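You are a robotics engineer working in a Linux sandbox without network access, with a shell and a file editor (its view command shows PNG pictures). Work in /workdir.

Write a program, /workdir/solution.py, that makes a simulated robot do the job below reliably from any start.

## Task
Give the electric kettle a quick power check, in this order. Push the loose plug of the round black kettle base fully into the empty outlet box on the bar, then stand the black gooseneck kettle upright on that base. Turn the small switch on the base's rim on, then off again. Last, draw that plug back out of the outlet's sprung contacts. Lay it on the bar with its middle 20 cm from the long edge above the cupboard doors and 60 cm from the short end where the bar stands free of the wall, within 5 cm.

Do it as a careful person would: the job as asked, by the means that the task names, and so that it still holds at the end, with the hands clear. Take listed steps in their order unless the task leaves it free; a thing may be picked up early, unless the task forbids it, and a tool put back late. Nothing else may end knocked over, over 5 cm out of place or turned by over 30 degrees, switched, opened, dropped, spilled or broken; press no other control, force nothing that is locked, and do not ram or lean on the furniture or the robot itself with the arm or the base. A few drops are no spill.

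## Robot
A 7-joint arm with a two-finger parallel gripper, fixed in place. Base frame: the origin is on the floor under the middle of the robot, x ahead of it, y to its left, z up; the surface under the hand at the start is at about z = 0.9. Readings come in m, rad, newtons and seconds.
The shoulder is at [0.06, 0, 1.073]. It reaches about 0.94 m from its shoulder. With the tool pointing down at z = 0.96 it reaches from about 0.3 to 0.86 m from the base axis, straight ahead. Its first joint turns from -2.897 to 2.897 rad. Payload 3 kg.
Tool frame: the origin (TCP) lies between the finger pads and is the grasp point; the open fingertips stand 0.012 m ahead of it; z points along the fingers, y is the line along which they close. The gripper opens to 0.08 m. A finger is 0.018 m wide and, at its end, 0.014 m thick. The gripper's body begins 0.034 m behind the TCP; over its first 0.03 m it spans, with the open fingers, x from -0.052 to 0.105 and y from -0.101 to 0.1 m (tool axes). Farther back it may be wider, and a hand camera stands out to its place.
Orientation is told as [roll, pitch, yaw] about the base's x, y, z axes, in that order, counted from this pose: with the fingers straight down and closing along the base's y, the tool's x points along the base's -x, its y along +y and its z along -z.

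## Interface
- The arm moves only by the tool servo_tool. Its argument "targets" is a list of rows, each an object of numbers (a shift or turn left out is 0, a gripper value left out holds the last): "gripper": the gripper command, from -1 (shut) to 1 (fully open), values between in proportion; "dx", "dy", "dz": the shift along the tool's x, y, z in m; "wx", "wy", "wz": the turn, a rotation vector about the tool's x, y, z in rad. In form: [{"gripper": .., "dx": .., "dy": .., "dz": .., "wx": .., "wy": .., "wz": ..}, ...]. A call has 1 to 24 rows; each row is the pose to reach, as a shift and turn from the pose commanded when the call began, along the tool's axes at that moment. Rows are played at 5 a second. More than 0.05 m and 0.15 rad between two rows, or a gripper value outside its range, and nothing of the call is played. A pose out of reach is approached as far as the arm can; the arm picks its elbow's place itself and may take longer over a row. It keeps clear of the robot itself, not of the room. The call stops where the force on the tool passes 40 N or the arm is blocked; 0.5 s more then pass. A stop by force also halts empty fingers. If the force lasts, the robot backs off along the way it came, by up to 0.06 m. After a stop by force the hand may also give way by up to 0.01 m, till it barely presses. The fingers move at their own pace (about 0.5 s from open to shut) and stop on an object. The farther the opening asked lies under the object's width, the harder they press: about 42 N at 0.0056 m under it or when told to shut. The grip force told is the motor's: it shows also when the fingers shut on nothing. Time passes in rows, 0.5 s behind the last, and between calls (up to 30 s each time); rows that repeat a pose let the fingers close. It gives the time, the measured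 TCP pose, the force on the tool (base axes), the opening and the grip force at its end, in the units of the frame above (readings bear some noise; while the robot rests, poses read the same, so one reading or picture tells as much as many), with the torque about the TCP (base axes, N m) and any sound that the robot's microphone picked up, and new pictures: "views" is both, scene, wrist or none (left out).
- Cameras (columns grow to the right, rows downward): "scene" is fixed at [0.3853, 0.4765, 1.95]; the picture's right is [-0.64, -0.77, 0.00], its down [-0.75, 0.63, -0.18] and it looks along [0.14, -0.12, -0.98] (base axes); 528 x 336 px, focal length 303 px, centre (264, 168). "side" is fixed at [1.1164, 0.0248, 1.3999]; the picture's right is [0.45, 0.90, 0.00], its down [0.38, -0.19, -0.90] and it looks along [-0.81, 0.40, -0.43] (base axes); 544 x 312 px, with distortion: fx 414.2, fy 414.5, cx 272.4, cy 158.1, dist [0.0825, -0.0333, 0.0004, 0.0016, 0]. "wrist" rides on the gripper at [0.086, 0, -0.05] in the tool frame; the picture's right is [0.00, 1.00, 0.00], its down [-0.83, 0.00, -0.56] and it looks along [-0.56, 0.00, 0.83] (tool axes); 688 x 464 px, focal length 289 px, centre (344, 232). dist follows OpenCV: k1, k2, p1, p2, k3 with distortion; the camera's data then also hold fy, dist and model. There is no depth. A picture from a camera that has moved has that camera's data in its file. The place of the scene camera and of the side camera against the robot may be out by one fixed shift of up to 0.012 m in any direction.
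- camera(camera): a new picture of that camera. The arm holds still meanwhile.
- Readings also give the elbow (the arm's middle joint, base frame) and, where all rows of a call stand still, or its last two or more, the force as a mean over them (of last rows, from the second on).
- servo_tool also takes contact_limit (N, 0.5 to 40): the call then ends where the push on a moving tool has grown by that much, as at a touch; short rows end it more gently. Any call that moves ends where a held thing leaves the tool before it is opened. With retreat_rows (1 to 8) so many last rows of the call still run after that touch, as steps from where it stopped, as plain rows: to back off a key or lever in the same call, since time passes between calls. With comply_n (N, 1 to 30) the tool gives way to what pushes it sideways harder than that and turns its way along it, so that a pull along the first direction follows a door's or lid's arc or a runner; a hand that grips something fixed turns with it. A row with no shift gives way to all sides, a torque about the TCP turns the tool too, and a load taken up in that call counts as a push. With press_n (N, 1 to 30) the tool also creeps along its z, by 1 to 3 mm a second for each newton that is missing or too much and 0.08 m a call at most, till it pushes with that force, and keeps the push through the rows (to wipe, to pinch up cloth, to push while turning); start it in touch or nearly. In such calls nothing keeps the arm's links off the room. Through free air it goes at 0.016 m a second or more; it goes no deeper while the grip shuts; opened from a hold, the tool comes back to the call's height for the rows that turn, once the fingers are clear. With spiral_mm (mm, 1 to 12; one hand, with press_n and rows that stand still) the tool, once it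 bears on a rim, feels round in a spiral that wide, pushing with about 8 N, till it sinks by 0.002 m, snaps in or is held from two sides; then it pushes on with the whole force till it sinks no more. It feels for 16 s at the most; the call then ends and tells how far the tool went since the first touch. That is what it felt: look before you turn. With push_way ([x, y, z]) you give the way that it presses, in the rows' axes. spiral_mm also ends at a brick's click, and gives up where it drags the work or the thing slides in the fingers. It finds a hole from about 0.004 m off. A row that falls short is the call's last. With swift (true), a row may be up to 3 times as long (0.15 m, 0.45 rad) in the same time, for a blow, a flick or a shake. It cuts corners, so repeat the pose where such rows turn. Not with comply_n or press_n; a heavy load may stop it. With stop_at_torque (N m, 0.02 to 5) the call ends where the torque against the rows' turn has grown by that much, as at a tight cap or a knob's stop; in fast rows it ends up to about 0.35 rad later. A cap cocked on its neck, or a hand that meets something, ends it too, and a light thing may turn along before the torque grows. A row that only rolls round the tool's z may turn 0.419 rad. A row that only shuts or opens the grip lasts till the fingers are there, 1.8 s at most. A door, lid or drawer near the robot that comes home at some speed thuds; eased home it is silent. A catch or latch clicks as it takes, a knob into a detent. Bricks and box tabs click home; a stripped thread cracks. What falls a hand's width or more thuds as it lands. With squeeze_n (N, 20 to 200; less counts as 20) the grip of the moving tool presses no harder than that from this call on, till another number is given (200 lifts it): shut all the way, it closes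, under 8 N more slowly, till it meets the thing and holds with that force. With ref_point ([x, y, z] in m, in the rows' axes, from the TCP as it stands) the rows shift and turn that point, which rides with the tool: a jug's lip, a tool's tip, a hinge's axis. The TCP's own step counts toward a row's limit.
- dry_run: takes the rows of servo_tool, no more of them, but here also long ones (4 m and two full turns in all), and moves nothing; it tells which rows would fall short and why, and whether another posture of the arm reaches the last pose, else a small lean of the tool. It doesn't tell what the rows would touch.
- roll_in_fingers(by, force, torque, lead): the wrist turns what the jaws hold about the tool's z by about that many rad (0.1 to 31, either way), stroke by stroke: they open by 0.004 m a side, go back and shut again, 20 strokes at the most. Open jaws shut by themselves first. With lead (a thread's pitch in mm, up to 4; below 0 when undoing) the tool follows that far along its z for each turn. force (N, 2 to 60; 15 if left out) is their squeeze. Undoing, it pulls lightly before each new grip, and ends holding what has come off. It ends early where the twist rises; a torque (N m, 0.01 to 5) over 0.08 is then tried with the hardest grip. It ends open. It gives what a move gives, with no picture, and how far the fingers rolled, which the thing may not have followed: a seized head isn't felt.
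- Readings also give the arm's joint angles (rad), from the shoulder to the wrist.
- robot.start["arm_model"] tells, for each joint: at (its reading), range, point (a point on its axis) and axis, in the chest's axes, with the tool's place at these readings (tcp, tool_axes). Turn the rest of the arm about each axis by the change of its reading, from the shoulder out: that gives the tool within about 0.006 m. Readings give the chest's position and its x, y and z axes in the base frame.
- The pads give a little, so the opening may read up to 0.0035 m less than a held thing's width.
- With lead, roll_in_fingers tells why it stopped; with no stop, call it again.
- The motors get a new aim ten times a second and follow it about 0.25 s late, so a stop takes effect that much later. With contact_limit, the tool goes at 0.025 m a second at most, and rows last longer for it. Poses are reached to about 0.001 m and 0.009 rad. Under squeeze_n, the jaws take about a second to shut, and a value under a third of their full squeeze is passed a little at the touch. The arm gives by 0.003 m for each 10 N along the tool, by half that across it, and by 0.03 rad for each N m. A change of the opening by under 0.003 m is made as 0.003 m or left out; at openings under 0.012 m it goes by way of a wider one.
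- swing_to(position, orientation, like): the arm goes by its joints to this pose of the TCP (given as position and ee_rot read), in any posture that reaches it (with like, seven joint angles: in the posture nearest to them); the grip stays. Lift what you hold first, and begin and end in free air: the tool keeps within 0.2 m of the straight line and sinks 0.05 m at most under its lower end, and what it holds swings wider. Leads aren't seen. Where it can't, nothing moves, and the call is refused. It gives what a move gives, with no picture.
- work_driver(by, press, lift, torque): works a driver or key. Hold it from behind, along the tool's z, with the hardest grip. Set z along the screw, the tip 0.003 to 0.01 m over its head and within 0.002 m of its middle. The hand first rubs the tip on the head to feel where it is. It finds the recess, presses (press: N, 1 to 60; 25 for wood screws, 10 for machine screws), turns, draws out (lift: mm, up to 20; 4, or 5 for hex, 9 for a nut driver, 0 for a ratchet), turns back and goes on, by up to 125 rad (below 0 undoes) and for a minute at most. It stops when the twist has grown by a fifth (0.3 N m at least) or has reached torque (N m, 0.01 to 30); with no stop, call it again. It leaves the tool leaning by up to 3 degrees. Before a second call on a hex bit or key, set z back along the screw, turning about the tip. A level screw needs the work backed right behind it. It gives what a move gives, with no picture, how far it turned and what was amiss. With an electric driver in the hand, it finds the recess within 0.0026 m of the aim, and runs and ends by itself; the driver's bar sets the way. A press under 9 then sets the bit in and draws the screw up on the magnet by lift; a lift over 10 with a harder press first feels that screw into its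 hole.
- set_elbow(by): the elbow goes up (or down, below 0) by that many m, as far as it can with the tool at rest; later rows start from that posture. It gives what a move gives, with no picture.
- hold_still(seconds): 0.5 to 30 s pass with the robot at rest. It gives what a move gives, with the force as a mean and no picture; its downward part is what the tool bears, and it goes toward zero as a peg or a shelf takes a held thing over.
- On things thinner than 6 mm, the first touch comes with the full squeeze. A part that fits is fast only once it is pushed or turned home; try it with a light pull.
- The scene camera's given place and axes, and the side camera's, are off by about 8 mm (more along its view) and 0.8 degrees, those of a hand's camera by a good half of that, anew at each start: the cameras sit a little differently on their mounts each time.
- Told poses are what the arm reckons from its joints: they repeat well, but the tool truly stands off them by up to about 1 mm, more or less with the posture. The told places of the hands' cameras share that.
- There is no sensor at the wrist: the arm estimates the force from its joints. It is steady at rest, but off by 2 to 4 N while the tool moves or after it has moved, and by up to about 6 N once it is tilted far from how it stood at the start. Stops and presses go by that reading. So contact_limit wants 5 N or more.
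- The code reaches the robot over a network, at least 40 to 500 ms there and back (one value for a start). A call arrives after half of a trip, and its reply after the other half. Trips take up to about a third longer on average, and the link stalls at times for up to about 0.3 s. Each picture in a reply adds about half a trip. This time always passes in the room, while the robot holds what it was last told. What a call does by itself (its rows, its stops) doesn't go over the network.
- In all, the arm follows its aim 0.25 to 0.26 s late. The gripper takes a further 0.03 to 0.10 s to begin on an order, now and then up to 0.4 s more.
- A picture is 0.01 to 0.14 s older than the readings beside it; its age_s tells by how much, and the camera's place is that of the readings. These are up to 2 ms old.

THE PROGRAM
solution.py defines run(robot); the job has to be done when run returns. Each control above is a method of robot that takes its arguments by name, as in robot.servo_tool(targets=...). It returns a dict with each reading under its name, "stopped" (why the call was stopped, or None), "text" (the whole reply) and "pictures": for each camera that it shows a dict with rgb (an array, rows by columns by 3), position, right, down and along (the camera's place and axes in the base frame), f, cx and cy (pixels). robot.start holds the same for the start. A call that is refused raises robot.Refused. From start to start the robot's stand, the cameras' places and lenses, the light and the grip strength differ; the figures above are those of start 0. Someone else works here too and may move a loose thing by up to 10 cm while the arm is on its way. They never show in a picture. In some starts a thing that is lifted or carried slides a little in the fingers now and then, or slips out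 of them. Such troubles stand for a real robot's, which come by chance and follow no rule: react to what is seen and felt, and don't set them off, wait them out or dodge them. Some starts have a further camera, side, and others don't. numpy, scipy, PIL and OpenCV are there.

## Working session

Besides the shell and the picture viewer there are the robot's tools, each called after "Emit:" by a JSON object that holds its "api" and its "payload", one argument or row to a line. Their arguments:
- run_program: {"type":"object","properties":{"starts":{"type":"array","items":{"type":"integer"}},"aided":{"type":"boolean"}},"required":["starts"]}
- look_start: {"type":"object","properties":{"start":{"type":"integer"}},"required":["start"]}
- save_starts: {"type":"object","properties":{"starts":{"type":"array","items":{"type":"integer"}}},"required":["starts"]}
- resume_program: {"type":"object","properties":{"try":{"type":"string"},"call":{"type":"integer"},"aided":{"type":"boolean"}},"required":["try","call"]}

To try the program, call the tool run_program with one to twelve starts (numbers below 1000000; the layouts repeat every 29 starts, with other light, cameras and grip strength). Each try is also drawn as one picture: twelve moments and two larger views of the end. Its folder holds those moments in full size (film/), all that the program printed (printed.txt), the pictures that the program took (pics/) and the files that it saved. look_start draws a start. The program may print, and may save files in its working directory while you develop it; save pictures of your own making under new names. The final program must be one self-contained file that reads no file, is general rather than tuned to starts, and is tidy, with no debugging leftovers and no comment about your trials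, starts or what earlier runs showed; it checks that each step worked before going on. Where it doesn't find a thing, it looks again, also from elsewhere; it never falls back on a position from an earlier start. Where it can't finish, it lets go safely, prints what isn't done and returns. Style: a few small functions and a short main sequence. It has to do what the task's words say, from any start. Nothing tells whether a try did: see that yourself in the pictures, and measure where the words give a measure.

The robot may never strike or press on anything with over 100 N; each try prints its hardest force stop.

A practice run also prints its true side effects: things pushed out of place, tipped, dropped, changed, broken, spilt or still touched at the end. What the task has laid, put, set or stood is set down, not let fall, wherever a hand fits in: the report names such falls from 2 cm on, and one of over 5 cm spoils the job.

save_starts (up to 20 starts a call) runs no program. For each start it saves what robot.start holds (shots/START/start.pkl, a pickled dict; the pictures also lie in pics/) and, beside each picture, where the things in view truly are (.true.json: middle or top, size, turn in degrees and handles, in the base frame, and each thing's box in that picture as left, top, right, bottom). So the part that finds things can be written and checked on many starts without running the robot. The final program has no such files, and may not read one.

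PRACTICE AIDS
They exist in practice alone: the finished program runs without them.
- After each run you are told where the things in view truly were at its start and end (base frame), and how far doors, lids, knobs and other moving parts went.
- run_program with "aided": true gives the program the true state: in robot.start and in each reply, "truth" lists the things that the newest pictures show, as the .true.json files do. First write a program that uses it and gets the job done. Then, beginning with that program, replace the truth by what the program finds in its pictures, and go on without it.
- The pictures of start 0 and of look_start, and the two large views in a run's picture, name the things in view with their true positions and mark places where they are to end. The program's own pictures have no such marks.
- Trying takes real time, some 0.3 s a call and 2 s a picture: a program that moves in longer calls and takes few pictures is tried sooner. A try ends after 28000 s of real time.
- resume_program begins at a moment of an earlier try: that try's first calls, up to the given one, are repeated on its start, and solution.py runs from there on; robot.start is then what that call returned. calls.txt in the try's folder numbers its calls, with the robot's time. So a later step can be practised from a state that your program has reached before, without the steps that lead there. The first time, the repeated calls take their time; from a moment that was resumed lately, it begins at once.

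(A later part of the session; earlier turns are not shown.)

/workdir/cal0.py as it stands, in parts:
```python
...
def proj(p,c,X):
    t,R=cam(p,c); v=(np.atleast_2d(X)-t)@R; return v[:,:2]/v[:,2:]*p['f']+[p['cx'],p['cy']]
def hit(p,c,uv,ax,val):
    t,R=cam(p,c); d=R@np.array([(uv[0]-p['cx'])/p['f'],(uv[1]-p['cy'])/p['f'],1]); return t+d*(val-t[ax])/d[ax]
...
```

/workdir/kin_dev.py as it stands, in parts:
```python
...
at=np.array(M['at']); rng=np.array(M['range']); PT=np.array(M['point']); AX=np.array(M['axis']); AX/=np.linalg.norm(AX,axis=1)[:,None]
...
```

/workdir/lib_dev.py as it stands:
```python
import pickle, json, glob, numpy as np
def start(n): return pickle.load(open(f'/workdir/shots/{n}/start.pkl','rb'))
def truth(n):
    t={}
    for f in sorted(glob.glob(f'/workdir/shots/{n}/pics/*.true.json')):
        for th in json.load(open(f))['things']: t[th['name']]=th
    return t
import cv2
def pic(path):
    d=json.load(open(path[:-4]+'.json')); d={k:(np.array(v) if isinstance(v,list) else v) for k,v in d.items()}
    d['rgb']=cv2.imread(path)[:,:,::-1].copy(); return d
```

View /tmp/a.png

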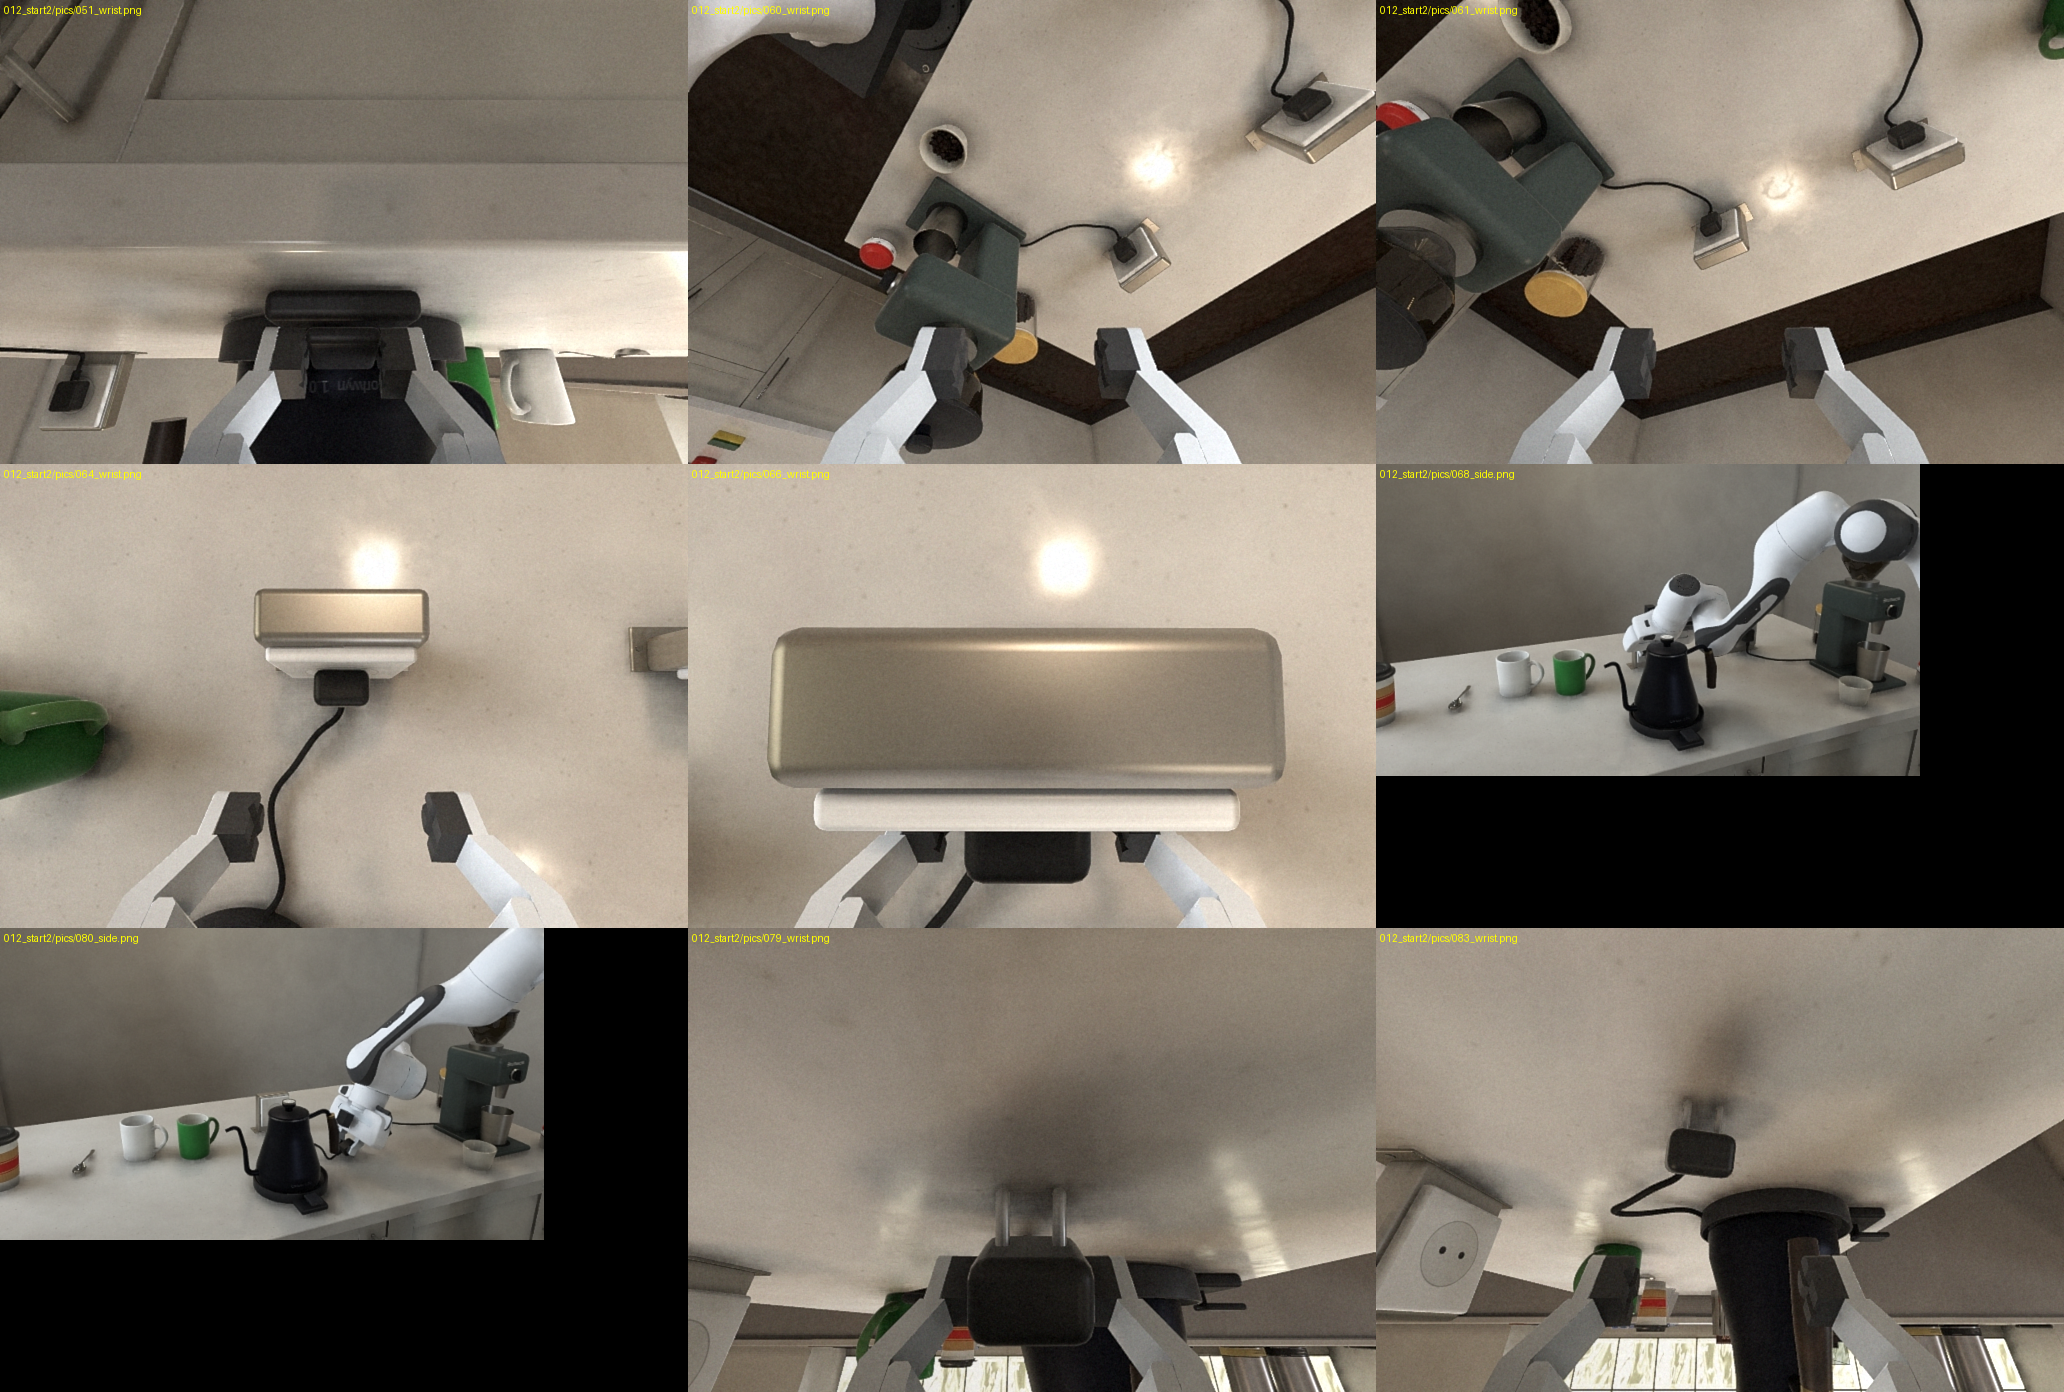

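```bash
cd /workdir; cat > col_dev.py <<'E'
from kin_dev import *
def spheres(q):
    R=np.eye(3); t=np.zeros(3); P=[]; A=[]
    for i in range(7):
        P.append(R@PT[i]+t+CH); A.append(R@AX[i])
        Ri=Rot.from_rotvec(AX[i]*(q[i]-at[i])).as_matrix(); t=t+R@(PT[i]-Ri@PT[i]); R=R@Ri
    p=R@np.array(M['tcp'])+t+CH; Rt=R@np.array(M['tool_axes']).T
    W=P[5]; f=A[4]; s=A[5]; z=A[6]; o=P[6]-W; o-=z*(o@z)
    S=[('l5',W+s*y+f*zz,r) for y,zz,r in ((0.03,0,.055),(0.082,0,.053),(0,-.22,.06),(.045,-.18,.048),(.08,-.13,.033),(.087,-.08,.036),(0,-.3,.06))]
    S+=[('l6',W,.052)]+[('l6',W+o+z*zz,.047) for zz in(-.04,0,.04,.08)]
    S+=[('el',P[3]+A[3]*y,.062) for y in(-.05,0,.05)]
    S+=[('hand',p+Rt@np.array([0,y,zz]),r) for y in np.linspace(-.08,.08,7) for zz,r in((-.056,.023),(-.09,.03))]
    S+=[('box',p+Rt@np.array([-.038,0,-.06]),.018),('cam',p+Rt@np.array([.09,0,-.052]),.018)]
    return S
def kettle_sph(c,az):
    h=np.array([np.cos(az),np.sin(az),0]); u=np.array([0,0,1.])
    return [(c+h*r+u*z,s) for r,z,s in((0,.03,.072),(0,.07,.06),(0,.115,.048),(0.025,.14,.02),(-0.025,.14,.02),(0,.168,.015),(.06,.137,.006),(.085,.142,.006),(.102,.125,.012),(.108,.105,.012),(.112,.085,.013),(.116,.05,.012))]
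def clear(q,obs):
    return min((np.linalg.norm(c-o)-r-s,n) for n,c,r in spheres(q) for o,s in obs)
if __name__=='__main__':
    import re
    from cal0 import proj
    out=[]
    for f,q in (('runs/005_start0/pics/010_side.png',[0.99, 0.515, -0.557, 1.85, -1.785, 0.278, -0.855]),):
        p=pic(f); im=cv2.resize(p['rgb'],None,fx=2,fy=2)
        for n,c,r in spheres(np.array(q)):
            uv=proj(p,np.zeros(6),c)[0]; d=(c-p['position'])@p['along']; cv2.circle(im,tuple((uv*2).astype(int)),int(2*r*p['f']/d),(255,0,0) if n=='l5' else (0,255,0))
        cv2.imwrite('/tmp/a.png',im[:,:,::-1])
E
python3 col_dev.py
cat > /tmp/f.py <<'E'
import sys; sys.path.insert(0,'/workdir')
from cal0 import *
p=pic('runs/012_start2/pics/060_wrist.png'); c=np.zeros(6)
for uv in ((158,242),(262,0),(375,340),(420,363)): print(hit(p,c,uv,2,0.9))
p=pic('runs/012_start2/pics/061_wrist.png')
for uv in ((215,317),(275,354),(680,217)): print(hit(p,c,uv,2,0.9))
E
python3 /tmp/f.py
```

```text
[ 0.2844 -0.3429  0.9   ]
[0.2593 0.1311 0.9   ]
[ 0.8482 -0.309   0.9   ]
[ 1.0208 -0.3084  0.9   ]
[ 0.8295 -0.3989  0.9   ]
[ 1.0279 -0.3612  0.9   ]
[1.0416 0.5908 0.9   ]
```

View /tmp/a.png

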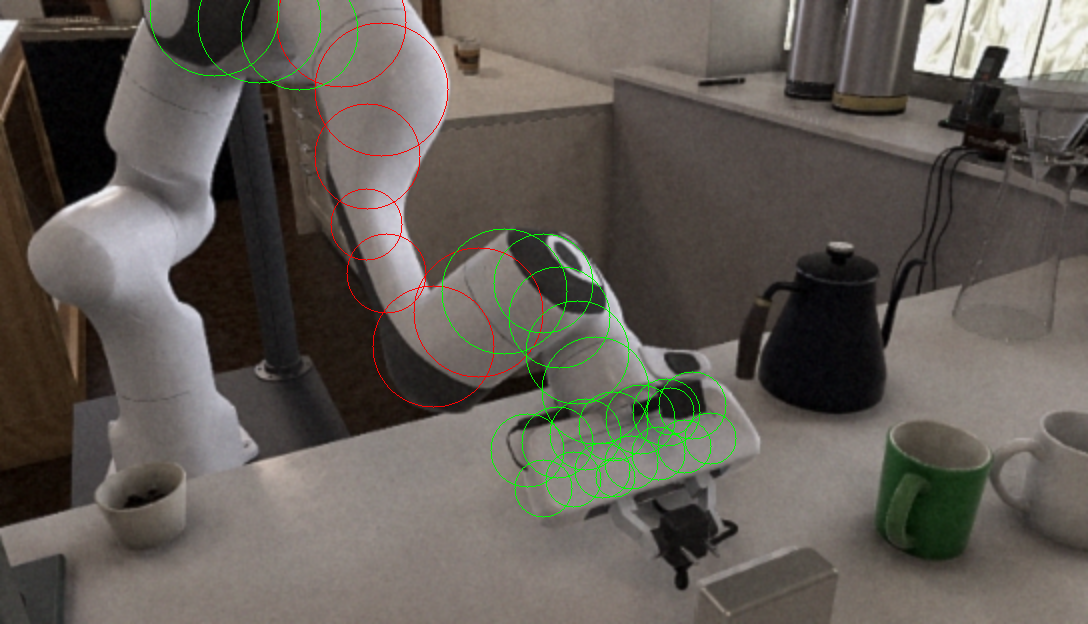

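```bash
cd /workdir; ls; cat base_dev.py; cat lib_dev.py; wc -l *.py; nproc
```

```text
base_dev.py
cal0.py
col_dev.py
kin_dev.py
lib_dev.py
mont.py
pics
rect.py
runs
shots
solution.py
start0
import numpy as np, cv2
from scipy.spatial.transform import Rotation as Rot
DOWN = np.diag([-1.0, 1.0, -1.0])
def rot(roll=0.0, pitch=0.0, yaw=0.0):
    return Rot.from_euler('xyz', [roll, pitch, yaw]).as_matrix() @ DOWN
class Arm:
    def __init__(s, robot):
        s.robot = robot; s.last = robot.start
        s.p = np.array(s.last['position']); s.R = rot(*s.last['ee_rot'])
    def sync(s):
        s.p = np.array(s.last['position']); s.R = rot(*s.last['ee_rot'])
    def go(s, p=None, R=None, grip=None, step=0.04, turn=0.13, hold=0, **kw):
        p = s.p if p is None else np.array(p, float); R = s.R if R is None else R
        while True:
            d = s.R.T @ (p - s.p); w = Rot.from_matrix(s.R.T @ R).as_rotvec()
            n = max(1, int(np.ceil(max(np.linalg.norm(d)/step, np.linalg.norm(w)/turn))))
            m = min(n, 24 - hold)
            fr = [(i+1)/n for i in range(m)]; fr += [fr[-1]]*hold
            rows = [dict(zip(('dx','dy','dz','wx','wy','wz'), map(float, np.r_[d*f, w*f]))) for f in fr]
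            if grip is not None:
                for r in rows: r['gripper'] = grip
            k = dict(kw)
            if m < n: k.pop('views', None)
            s.last = s.robot.servo_tool(targets=rows, **k)
            s.p = s.p + s.R @ d*fr[-1]; s.R = s.R @ Rot.from_rotvec(w*fr[-1]).as_matrix()
            if s.last['stopped']:
                print('STOPPED', s.last['stopped']); s.sync(); break
            if m == n: break
        return s.last
def show(tag, r):
    print(tag, 't', r.get('time'), 'p', r['position'], 'rot', r['ee_rot'], 'F', r['force'], 'T', r.get('ft_torque'), 'gap', r['finger_gap'], r['grip_force'], 'q', r['joint angles'], {k:v for k,v in r.items() if 'sound' in k})
def lean(az, t):
    "tool leaning by t toward azimuth az with the camera on the low side (t<0: leaning the other way, camera on top)"
    return rot(0, -t, az)
def tru(r, name):
    for t in r.get('truth', []):
        if t['name'] == name: return t
def sounds(r):
    return [l for l in r['text'].split('\n') if not l.split(':')[0] in ('time','position','ee_rot','force','ft_torque','finger_gap','grip_force','joint angles','elbow','chest position','chest axes') and not l.startswith('joints allow')]
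def show(tag, r):
    print(tag, 't', r.get('time'), 'p', r['position'], 'rot', r['ee_rot'], 'F', r['force'], 'T', r.get('ft_torque'), 'gap', r['finger_gap'], r['grip_force'], 'q', r['joint angles'], sounds(r))
import pickle, json, glob, numpy as np
def start(n): return pickle.load(open(f'/workdir/shots/{n}/start.pkl','rb'))
def truth(n):
    t={}
    for f in sorted(glob.glob(f'/workdir/shots/{n}/pics/*.true.json')):
        for th in json.load(open(f))['things']: t[th['name']]=th
    return t
import cv2
def pic(path):
    d=json.load(open(path[:-4]+'.json')); d={k:(np.array(v) if isinstance(v,list) else v) for k,v in d.items()}
    d['rgb']=cv2.imread(path)[:,:,::-1].copy(); return d
   41 base_dev.py
   31 cal0.py
   28 col_dev.py
   40 kin_dev.py
   11 lib_dev.py
    9 mont.py
   25 rect.py
   73 solution.py
  258 total
2
```

```bash
cd /workdir; cat solution.py | sed -n '45,200p'; cat cal0.py; cat col_dev.py; cat kin_dev.py; cat mont.py; cat rect.py
```

```text
        T.update({t['name']: t for t in r.get('truth', [])})
        t = tru(r, name) if name else None
        print(tag, r['time'], r['position'], 'F', r['force'], r['finger_gap'], r['grip_force'], '|', t and (t['centre'], t.get('yaw'), t.get('tilt'), t.get('now')), [s[:40] for s in sounds(r) if 'mean' not in s])
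    PL, KE, SW = 'kettle base plug', 'gooseneck kettle', 'kettle switch'
    top = lambda t, az=np.pi/2: lean(az-np.pi, -np.radians(t))
    b = np.array([0.437,0.4245,0.9]); R = lean(0, np.radians(30))
    r = a.go(b+[-0.119,0,0.0285], R, step=0.01, hold=1, views='wrist', contact_limit=6); rep('at', r, SW)
    r = a.go(grip=-1, hold=4, views='wrist', squeeze_n=25); rep('grip', r, SW)
    p = a.p.copy()
    for d in range(2,10,2):
        r = a.go(p+[0,0,d*0.001], hold=1, views='wrist'); rep('lift%d'%d, r, SW)
    r = a.go(grip=0.2, hold=2, views='wrist', squeeze_n=200); rep('rel', r, SW)
    r = a.go(b+[-0.16,0,0.12], hold=1, views='wrist'); rep('away', r, SW)
    r = a.go(b+[-0.1,-0.1,0.3], rot())
    r = a.go([0.42,0.1,1.33], rot(0,0,-0.9), hold=1, views='wrist'); rep('bar', r)
    r = a.go([0.55,0.12,1.33], rot(0,0,-0.5), hold=1, views='wrist'); rep('bar', r)
    r = a.go([0.55,0.25,1.2], rot(0,0,1.5))
    R = top(38, 0); g = np.array([0.715-0.0175,0.34,0.962])
    r = a.go(g+[-0.05,0,0.1], R, grip=0.5, hold=1, views='wrist'); rep('pre', r, PL); print(r['joint angles'])
    r = a.go(g-0.02*R[:,2], R); r = a.go(g, R, step=0.005, hold=1, views='wrist', contact_limit=6); rep('at', r, PL); robot.camera(camera='side')
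    r = a.go(grip=-1, hold=3, views='wrist'); rep('grip', r, PL)
    for d in (4,8,12,20,35):
        r = a.go(g-[d*0.001,0,0], step=0.003, hold=1, views='wrist'); rep('pull%d'%d, r, PL)
    r = a.go([0.6,0.28,0.99], lean(np.pi*0.75, 0), step=0.02, views='wrist'); rep('mid', r, PL)
    R = lean(np.pi/2, np.radians(25))
    r = a.go([0.5,0.24,0.96], R, step=0.02, hold=1, views='wrist'); rep('over', r, PL)
    r = a.go([0.5,0.24,0.92], R, step=0.003, hold=1, views='wrist', contact_limit=5); rep('down', r, PL); robot.camera(camera='side')
    r = a.go(grip=0.5, hold=3, views='wrist'); rep('open', r, PL)
    r = a.go(a.p-0.08*R[:,2], hold=1, views='wrist'); rep('back', r, PL)
from lib_dev import *
from scipy.spatial.transform import Rotation as Rot
from scipy.optimize import least_squares
np.set_printoptions(precision=4,suppress=True,linewidth=200)
def cam(p,c):
    R=np.c_[p['right'],p['down'],p['along']]; return p['position']+R@c[:3], R@Rot.from_rotvec(c[3:6]).as_matrix()
def proj(p,c,X):
    t,R=cam(p,c); v=(np.atleast_2d(X)-t)@R; return v[:,:2]/v[:,2:]*p['f']+[p['cx'],p['cy']]
def hit(p,c,uv,ax,val):
    t,R=cam(p,c); d=R@np.array([(uv[0]-p['cx'])/p['f'],(uv[1]-p['cy'])/p['f'],1]); return t+d*(val-t[ax])/d[ax]
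if __name__=='__main__':
  obs=[]
  H=[np.array([0.765,0.3305,0.962]),np.array([0.765,0.3495,0.962])]
  for f in ['004_start0/pics/%03d'%i for i in (1,2,3,5,12,14,24,26)]+['005_start0/pics/%03d'%i for i in (2,5,7,9,11)]:
    p=pic(f'runs/{f}_wrist.png'); g=p['rgb'].astype(np.float32).mean(2)
    bh=cv2.morphologyEx(g,cv2.MORPH_BLACKHAT,np.ones((19,19)))/cv2.morphologyEx(g,cv2.MORPH_CLOSE,np.ones((19,19)))
    n,lab,st,ce=cv2.connectedComponentsWithStats((bh>0.35).astype(np.uint8))
    uv=proj(p,np.zeros(6),np.array(H)); best=None
    for i in range(1,n):
        for j in range(1,n):
            if i==j: continue
            e=np.linalg.norm(ce[j]-ce[i]-(uv[1]-uv[0]))*4+np.linalg.norm(ce[i]-uv[0])
            if best is None or e<best[0]: best=(e,i,j)
    print(f,best[0].round(1),ce[list(best[1:])].ravel(),uv.ravel())
    if best[0]<30:
        pts=[]
        for i in best[1:]:
            m=cv2.dilate((lab==i).astype(np.uint8),np.ones((3,3)))*np.clip(bh-0.15,0,1); M=cv2.moments(m); pts.append([M['m10']/M['m00']+.5,M['m01']/M['m00']+.5])
        obs.append((p,np.array(pts)))
  def res(x): return np.concatenate([(proj(p,x[:6],x[6:].reshape(2,3))-uv).ravel() for p,uv in obs])
  s=least_squares(res,np.r_[np.zeros(6),H[0],H[1]],loss='soft_l1'); print(s.x); print(s.fun.reshape(-1,4).round(2)); np.save('/tmp/c0.npy',s.x[:6])
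from kin_dev import *
def spheres(q):
    R=np.eye(3); t=np.zeros(3); P=[]; A=[]
    for i in range(7):
        P.append(R@PT[i]+t+CH); A.append(R@AX[i])
        Ri=Rot.from_rotvec(AX[i]*(q[i]-at[i])).as_matrix(); t=t+R@(PT[i]-Ri@PT[i]); R=R@Ri
    p=R@np.array(M['tcp'])+t+CH; Rt=R@np.array(M['tool_axes']).T
    W=P[5]; f=A[4]; s=A[5]; z=A[6]; o=P[6]-W; o-=z*(o@z)
    S=[('l5',W+s*y+f*zz,r) for y,zz,r in ((0.03,0,.055),(0.082,0,.053),(0,-.22,.06),(.045,-.18,.048),(.08,-.13,.033),(.087,-.08,.036),(0,-.3,.06))]
    S+=[('l6',W,.052)]+[('l6',W+o+z*zz,.047) for zz in(-.04,0,.04,.08)]
    S+=[('el',P[3]+A[3]*y,.062) for y in(-.05,0,.05)]
    S+=[('hand',p+Rt@np.array([0,y,zz]),r) for y in np.linspace(-.08,.08,7) for zz,r in((-.056,.023),(-.09,.03))]
    S+=[('box',p+Rt@np.array([-.038,0,-.06]),.018),('cam',p+Rt@np.array([.09,0,-.052]),.018)]
    return S
def kettle_sph(c,az):
    h=np.array([np.cos(az),np.sin(az),0]); u=np.array([0,0,1.])
    return [(c+h*r+u*z,s) for r,z,s in((0,.03,.072),(0,.07,.06),(0,.115,.048),(0.025,.14,.02),(-0.025,.14,.02),(0,.168,.015),(.06,.137,.006),(.085,.142,.006),(.102,.125,.012),(.108,.105,.012),(.112,.085,.013),(.116,.05,.012))]
def clear(q,obs):
    return min((np.linalg.norm(c-o)-r-s,n) for n,c,r in spheres(q) for o,s in obs)
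if __name__=='__main__':
    import re
    from cal0 import proj
    out=[]
    for f,q in (('runs/005_start0/pics/010_side.png',[0.99, 0.515, -0.557, 1.85, -1.785, 0.278, -0.855]),):
        p=pic(f); im=cv2.resize(p['rgb'],None,fx=2,fy=2)
        for n,c,r in spheres(np.array(q)):
            uv=proj(p,np.zeros(6),c)[0]; d=(c-p['position'])@p['along']; cv2.circle(im,tuple((uv*2).astype(int)),int(2*r*p['f']/d),(255,0,0) if n=='l5' else (0,255,0))
        cv2.imwrite('/tmp/a.png',im[:,:,::-1])
from lib_dev import *
from base_dev import *
from scipy.optimize import least_squares
S=start(0); M=S['arm_model']; CH=np.array(S['chest position'])
at=np.array(M['at']); rng=np.array(M['range']); PT=np.array(M['point']); AX=np.array(M['axis']); AX/=np.linalg.norm(AX,axis=1)[:,None]
def fk(q,allp=False):
    R=np.eye(3); t=np.zeros(3); pts=[]
    for i in range(7):
        pts.append(R@PT[i]+t+CH)
        Ri=Rot.from_rotvec(AX[i]*(q[i]-at[i])).as_matrix()
        t=t+R@(PT[i]-Ri@PT[i]); R=R@Ri
    p=R@np.array(M['tcp'])+t+CH; Rt=R@np.array(M['tool_axes']).T
    return (p,Rt,np.array(pts)) if allp else (p,Rt)
def ik(p,R,q0,fix=None,w=0.0):
    def res(q):
        pp,RR=fk(q); r=np.r_[pp-p,0.3*Rot.from_matrix(RR@R.T).as_rotvec()]
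        if fix: r=np.r_[r,[0.3*(q[i]-v) for i,v in fix.items()]]
        return np.r_[r,w*(q-q0)]
    s=least_squares(res,np.clip(q0,rng[:,0]+1e-3,rng[:,1]-1e-3),bounds=(rng[:,0],rng[:,1]),max_nfev=60)
    return s.x,np.linalg.norm(s.fun[:6+(len(fix) if fix else 0)])
def tool(az,tilt):
    "camera on top; tool leans by tilt from straight down toward azimuth az"
    h=np.array([np.cos(az),np.sin(az),0]); up=np.array([0,0,1.])
    z=np.sin(tilt)*h-np.cos(tilt)*up; x=np.cos(tilt)*h+np.sin(tilt)*up
    return np.c_[x,np.cross(z,x),z]
if __name__=='__main__':
    np.set_printoptions(precision=2,suppress=True,linewidth=200)
    print(fk(np.array([0.422, 0.492, 0.068, 1.773, -0.747, 0.44, 1.091]))[0])
    r=np.random.default_rng(0)
    for a in (30,45):
      for nm,p,R in (('plug',[0.6,0.28,0.935],tool(np.pi/2,np.radians(a))),('sock',[0.70,0.34,0.962],tool(0,np.radians(90-a)))):
        print(a,nm); out=[]
        for q7 in np.r_[np.arange(-3.6,2.1,0.4),2.05]:
            seen=[]
            for k in range(8):
                q0=np.array([r.uniform(-1,1.5),r.uniform(0,1.2),r.uniform(-1.5,1.5),2,r.uniform(-2.5,2.5),r.uniform(-.3,1.2),q7])
                q,e=ik(np.array(p),R,q0,{6:q7})
                if e<1e-3 and q[1]>-0.3 and all(np.abs(q-s).max()>0.1 for s in seen):
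                    seen.append(q); P=fk(q,True)[2]
                    if P[3,2]>1.1: print('  ',q,'elbow',P[3],'wrist',P[5])
import sys
from PIL import Image, ImageDraw
out=sys.argv[1]; cols=int(sys.argv[2]); fs=sys.argv[3:]
ims=[Image.open(f).convert('RGB') for f in fs]
w=max(i.width for i in ims); h=max(i.height for i in ims)
W=Image.new('RGB',(w*cols,h*((len(ims)+cols-1)//cols)))
for k,(i,f) in enumerate(zip(ims,fs)):
    ImageDraw.Draw(i).text((4,4),'/'.join(f.split('/')[-3:]),fill=(255,255,0)); W.paste(i,((k%cols)*w,(k//cols)*h))
W.save(out)
from cal0 import *
def ortho(p,c,origin,ex,ey,w,h,s,gain=2.0,grid=0.01):
    "picture resampled on a plane; s px per m"
    u,v=np.meshgrid(np.arange(int(w*s))/s,np.arange(int(h*s))/s)
    X=np.array(origin)+u[...,None]*np.array(ex)+v[...,None]*np.array(ey)
    uv=(proj(p,c,X.reshape(-1,3))-.5).reshape(*u.shape,2).astype(np.float32)
    im=cv2.remap(p['rgb'],uv[...,0],uv[...,1],cv2.INTER_CUBIC); im=(255*np.clip(im/255*gain,0,1)**0.7).astype(np.uint8)
    o=im.copy()
    for k in range(int(w/grid)+1):
        x=int(k*grid*s); cv2.line(o,(x,0),(x,im.shape[0]),(0,255,255),1)
        if k%2==0: cv2.putText(im,'%.2f'%(np.dot(origin,np.abs(ex))+k*grid*sum(ex)),(x,12),0,0.4,(255,0,0))
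    for k in range(int(h/grid)+1):
        y=int(k*grid*s); cv2.line(o,(0,y),(im.shape[1],y),(0,255,255),1)
        if k%2==0: cv2.putText(im,'%.2f'%(np.dot(origin,np.abs(ey))+k*grid*sum(ey)),(0,y),0,0.4,(255,0,0))
    return cv2.addWeighted(im,0.8,o,0.2,0)
if __name__=='__main__':
    c=np.load('/tmp/c0.npy'); P=lambda i:pic('runs/004_start0/pics/%03d_wrist.png'%i)
    a=ortho(P(26),c,[0.469,0.56,1.1],[0,1,0],[0,0,-1],0.3,0.21,3400)
    b=ortho(P(14),c,[0.34,0.33,0.9195],[1,0,0],[0,1,0],0.24,0.19,3400)
    d=ortho(P(19),c,[0.35,0.425-0.011,0.945],[1,0,0],[0,0,-1],0.08,0.05,7000)
    e=ortho(P(16),c,[0.35,0.40,0.9275],[1,0,0],[0,1,0],0.08,0.05,7000)
    f=ortho(P(16),c,[0.35,0.39,0.912],[1,0,0],[0,1,0],0.08,0.07,5000)
    W=np.zeros((1080,1850,3),np.uint8)
    for im,(x,y) in ((a,(0,0)),(b,(1025,0)),(d,(0,720)),(e,(600,720)),(f,(1200,720))): W[y:y+im.shape[0],x:x+im.shape[1]]=im
    cv2.imwrite('/tmp/a.png',W[:,:,::-1])
```

View /workdir/start0/pics/000_scene.png

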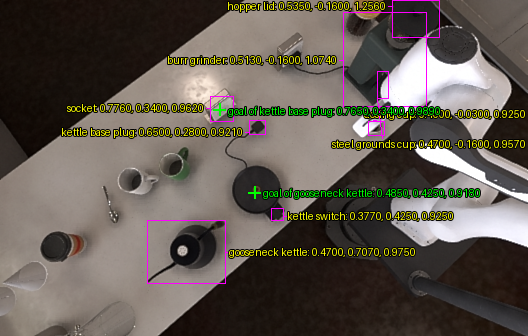

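View /workdir/start0/pics/000_wrist.png

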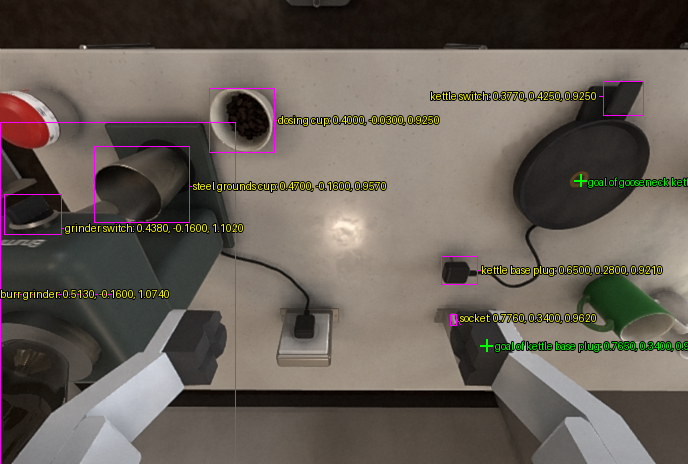

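```bash
cd /workdir; cat runs/011_start2/calls.txt | cut -c1-200; ls runs/011_start2 runs/011_start2/pics; python -c "
from lib_dev import *
import json
for k,v in truth(2).items(): print(json.dumps(v)[:420])
"
```

```text
1 2.3 s servo_tool
2 6.1 s servo_tool
3 8.3 s servo_tool
4 10.2 s servo_tool
5 11.7 s servo_tool
6 14.4 s servo_tool
7 17.5 s servo_tool
8 19.0 s servo_tool
9 22.5 s servo_tool
10 24.7 s servo_tool
11 26.1 s servo_tool
12 29.1 s servo_tool
13 33.3 s servo_tool
14 37.4 s servo_tool
15 39.6 s servo_tool
16 41.5 s servo_tool
17 43.7 s servo_tool
18 47.5 s servo_tool
19 52.7 s servo_tool
20 55.8 s servo_tool
21 59.5 s servo_tool
22 61.0 s servo_tool
23 63.2 s servo_tool
24 67.4 s servo_tool
25 69.3 s servo_tool
26 70.7 s servo_tool
27 72.0 s servo_tool
28 73.3 s servo_tool
29 74.7 s servo_tool
30 76.0 s servo_tool
31 77.3 s servo_tool
32 78.9 s servo_tool
33 80.7 s servo_tool
34 81.1 s camera
runs/011_start2:
calls.txt
film
film.png
pics
printed.txt
solution.py

runs/011_start2/pics:
000_scene.json
000_scene.png
000_side.json
000_side.png
000_wrist.json
000_wrist.png
001_wrist.json
001_wrist.png
002_wrist.json
002_wrist.png
006_wrist.json
006_wrist.png
009_wrist.json
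009_wrist.png
011_wrist.json
011_wrist.png
012_wrist.json
012_wrist.png
015_wrist.json
015_wrist.png
018_wrist.json
018_wrist.png
021_wrist.json
021_wrist.png
022_wrist.json
022_wrist.png
023_wrist.json
023_wrist.png
025_wrist.json
025_wrist.png
026_wrist.json
026_wrist.png
028_wrist.json
028_wrist.png
029_wrist.json
029_wrist.png
031_wrist.json
031_wrist.png
033_wrist.json
033_wrist.png
035_wrist.json
035_wrist.png
036_wrist.json
036_wrist.png
037_wrist.json
037_wrist.png
038_wrist.json
038_wrist.png
040_wrist.json
040_wrist.png
041_wrist.json
041_wrist.png
042_wrist.json
042_wrist.png
043_wrist.json
043_wrist.png
045_wrist.json
045_wrist.png
046_side.json
046_side.png
{"name": "kettle base plug", "centre": [0.6, 0.28, 0.921], "size": [0.036, 0.04, 0.043], "yaw": 180.0, "tilt": 1, "foot_top_z": [0.9, 0.943], "box": [514, 241, 558, 271]}
{"name": "socket", "centre": [0.726, 0.34, 0.962], "size": [0.084, 0.084, 0.022], "yaw": -90.0, "tilt": 90, "foot_top_z": [0.92, 1.004], "box": [514, 305, 594, 349]}
{"name": "gooseneck kettle", "centre": [0.42, 0.707, 0.975], "size": [0.267, 0.143, 0.151], "yaw": 90.0, "tilt": 0, "foot_top_z": [0.9, 1.051], "handles": [[0.42, 0.588, 0.985]]}
{"name": "kettle's base", "top": [0.435, 0.425, 0.918], "size": [0.02, 0.02], "yaw": 90.0}
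{"name": "kettle switch", "centre": [0.327, 0.425, 0.925], "handles": [[0.317, 0.425, 0.928]], "moves": "turns", "axis": [0.0, -1.0, 0.0], "pivot": [0.343, 0.425, 0.925], "now": -0.0, "shut_open": [0.0, 14.0]}
{"name": "grinder switch", "centre": [0.388, -0.16, 1.102], "handles": [[0.382, -0.16, 1.102]], "moves": "turns", "axis": [1.0, 0.0, 0.0], "pivot": [0.395, -0.16, 1.102], "now": 0.0, "shut_open": [0.0, 60.0], "box": [60, 143, 126, 192]}
{"name": "burr grinder", "centre": [0.463, -0.16, 1.074], "size": [0.13, 0.205, 0.347], "yaw": 90.0, "tilt": 0, "foot_top_z": [0.9, 1.247], "box": [0, 77, 285, 464]}
{"name": "dosing cup", "centre": [0.35, -0.03, 0.925], "size": [0.072, 0.07, 0.05], "yaw": 90.0, "tilt": 0, "foot_top_z": [0.9, 0.95], "box": [283, 26, 358, 111]}
{"name": "steel grounds cup", "centre": [0.42, -0.16, 0.957], "size": [0.074, 0.072, 0.085], "yaw": 90.0, "tilt": 0, "foot_top_z": [0.914, 0.999], "box": [144, 107, 243, 191]}
{"name": "burr grinder cord", "centre": [0.633, -0.038, 0.906], "corners": [[0.565, -0.13, 0.908], [0.565, -0.13, 0.908], [0.704, 0.018, 0.918], [0.692, 0.021, 0.905]], "top_z": 0.932, "box": [271, 236, 360, 300]}
{"name": "burr grinder plug", "centre": [0.712, 0.02, 0.962], "size": [0.036, 0.04, 0.043], "yaw": -90.0, "tilt": 90, "foot_top_z": [0.942, 0.982], "box": [349, 300, 372, 332]}
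{"name": "dial", "centre": [0.35, -0.29, 0.948], "moves": "turns", "axis": [0.0, 0.0, -1.0], "pivot": [0.35, -0.29, 0.939], "now": 0.0, "shut_open": [0.0, 355.0], "box": [8, 31, 97, 106]}
{"name": "kitchen timer", "centre": [0.35, -0.29, 0.917], "size": [0.062, 0.062, 0.034], "yaw": -100.0, "tilt": 0, "foot_top_z": [0.9, 0.934], "box": [51, 31, 117, 101]}
{"name": "lid", "centre": [0.67, -0.275, 1.017], "size": [0.1, 0.1, 0.025], "yaw": -90.0, "tilt": 0, "foot_top_z": [1.004, 1.03]}
```

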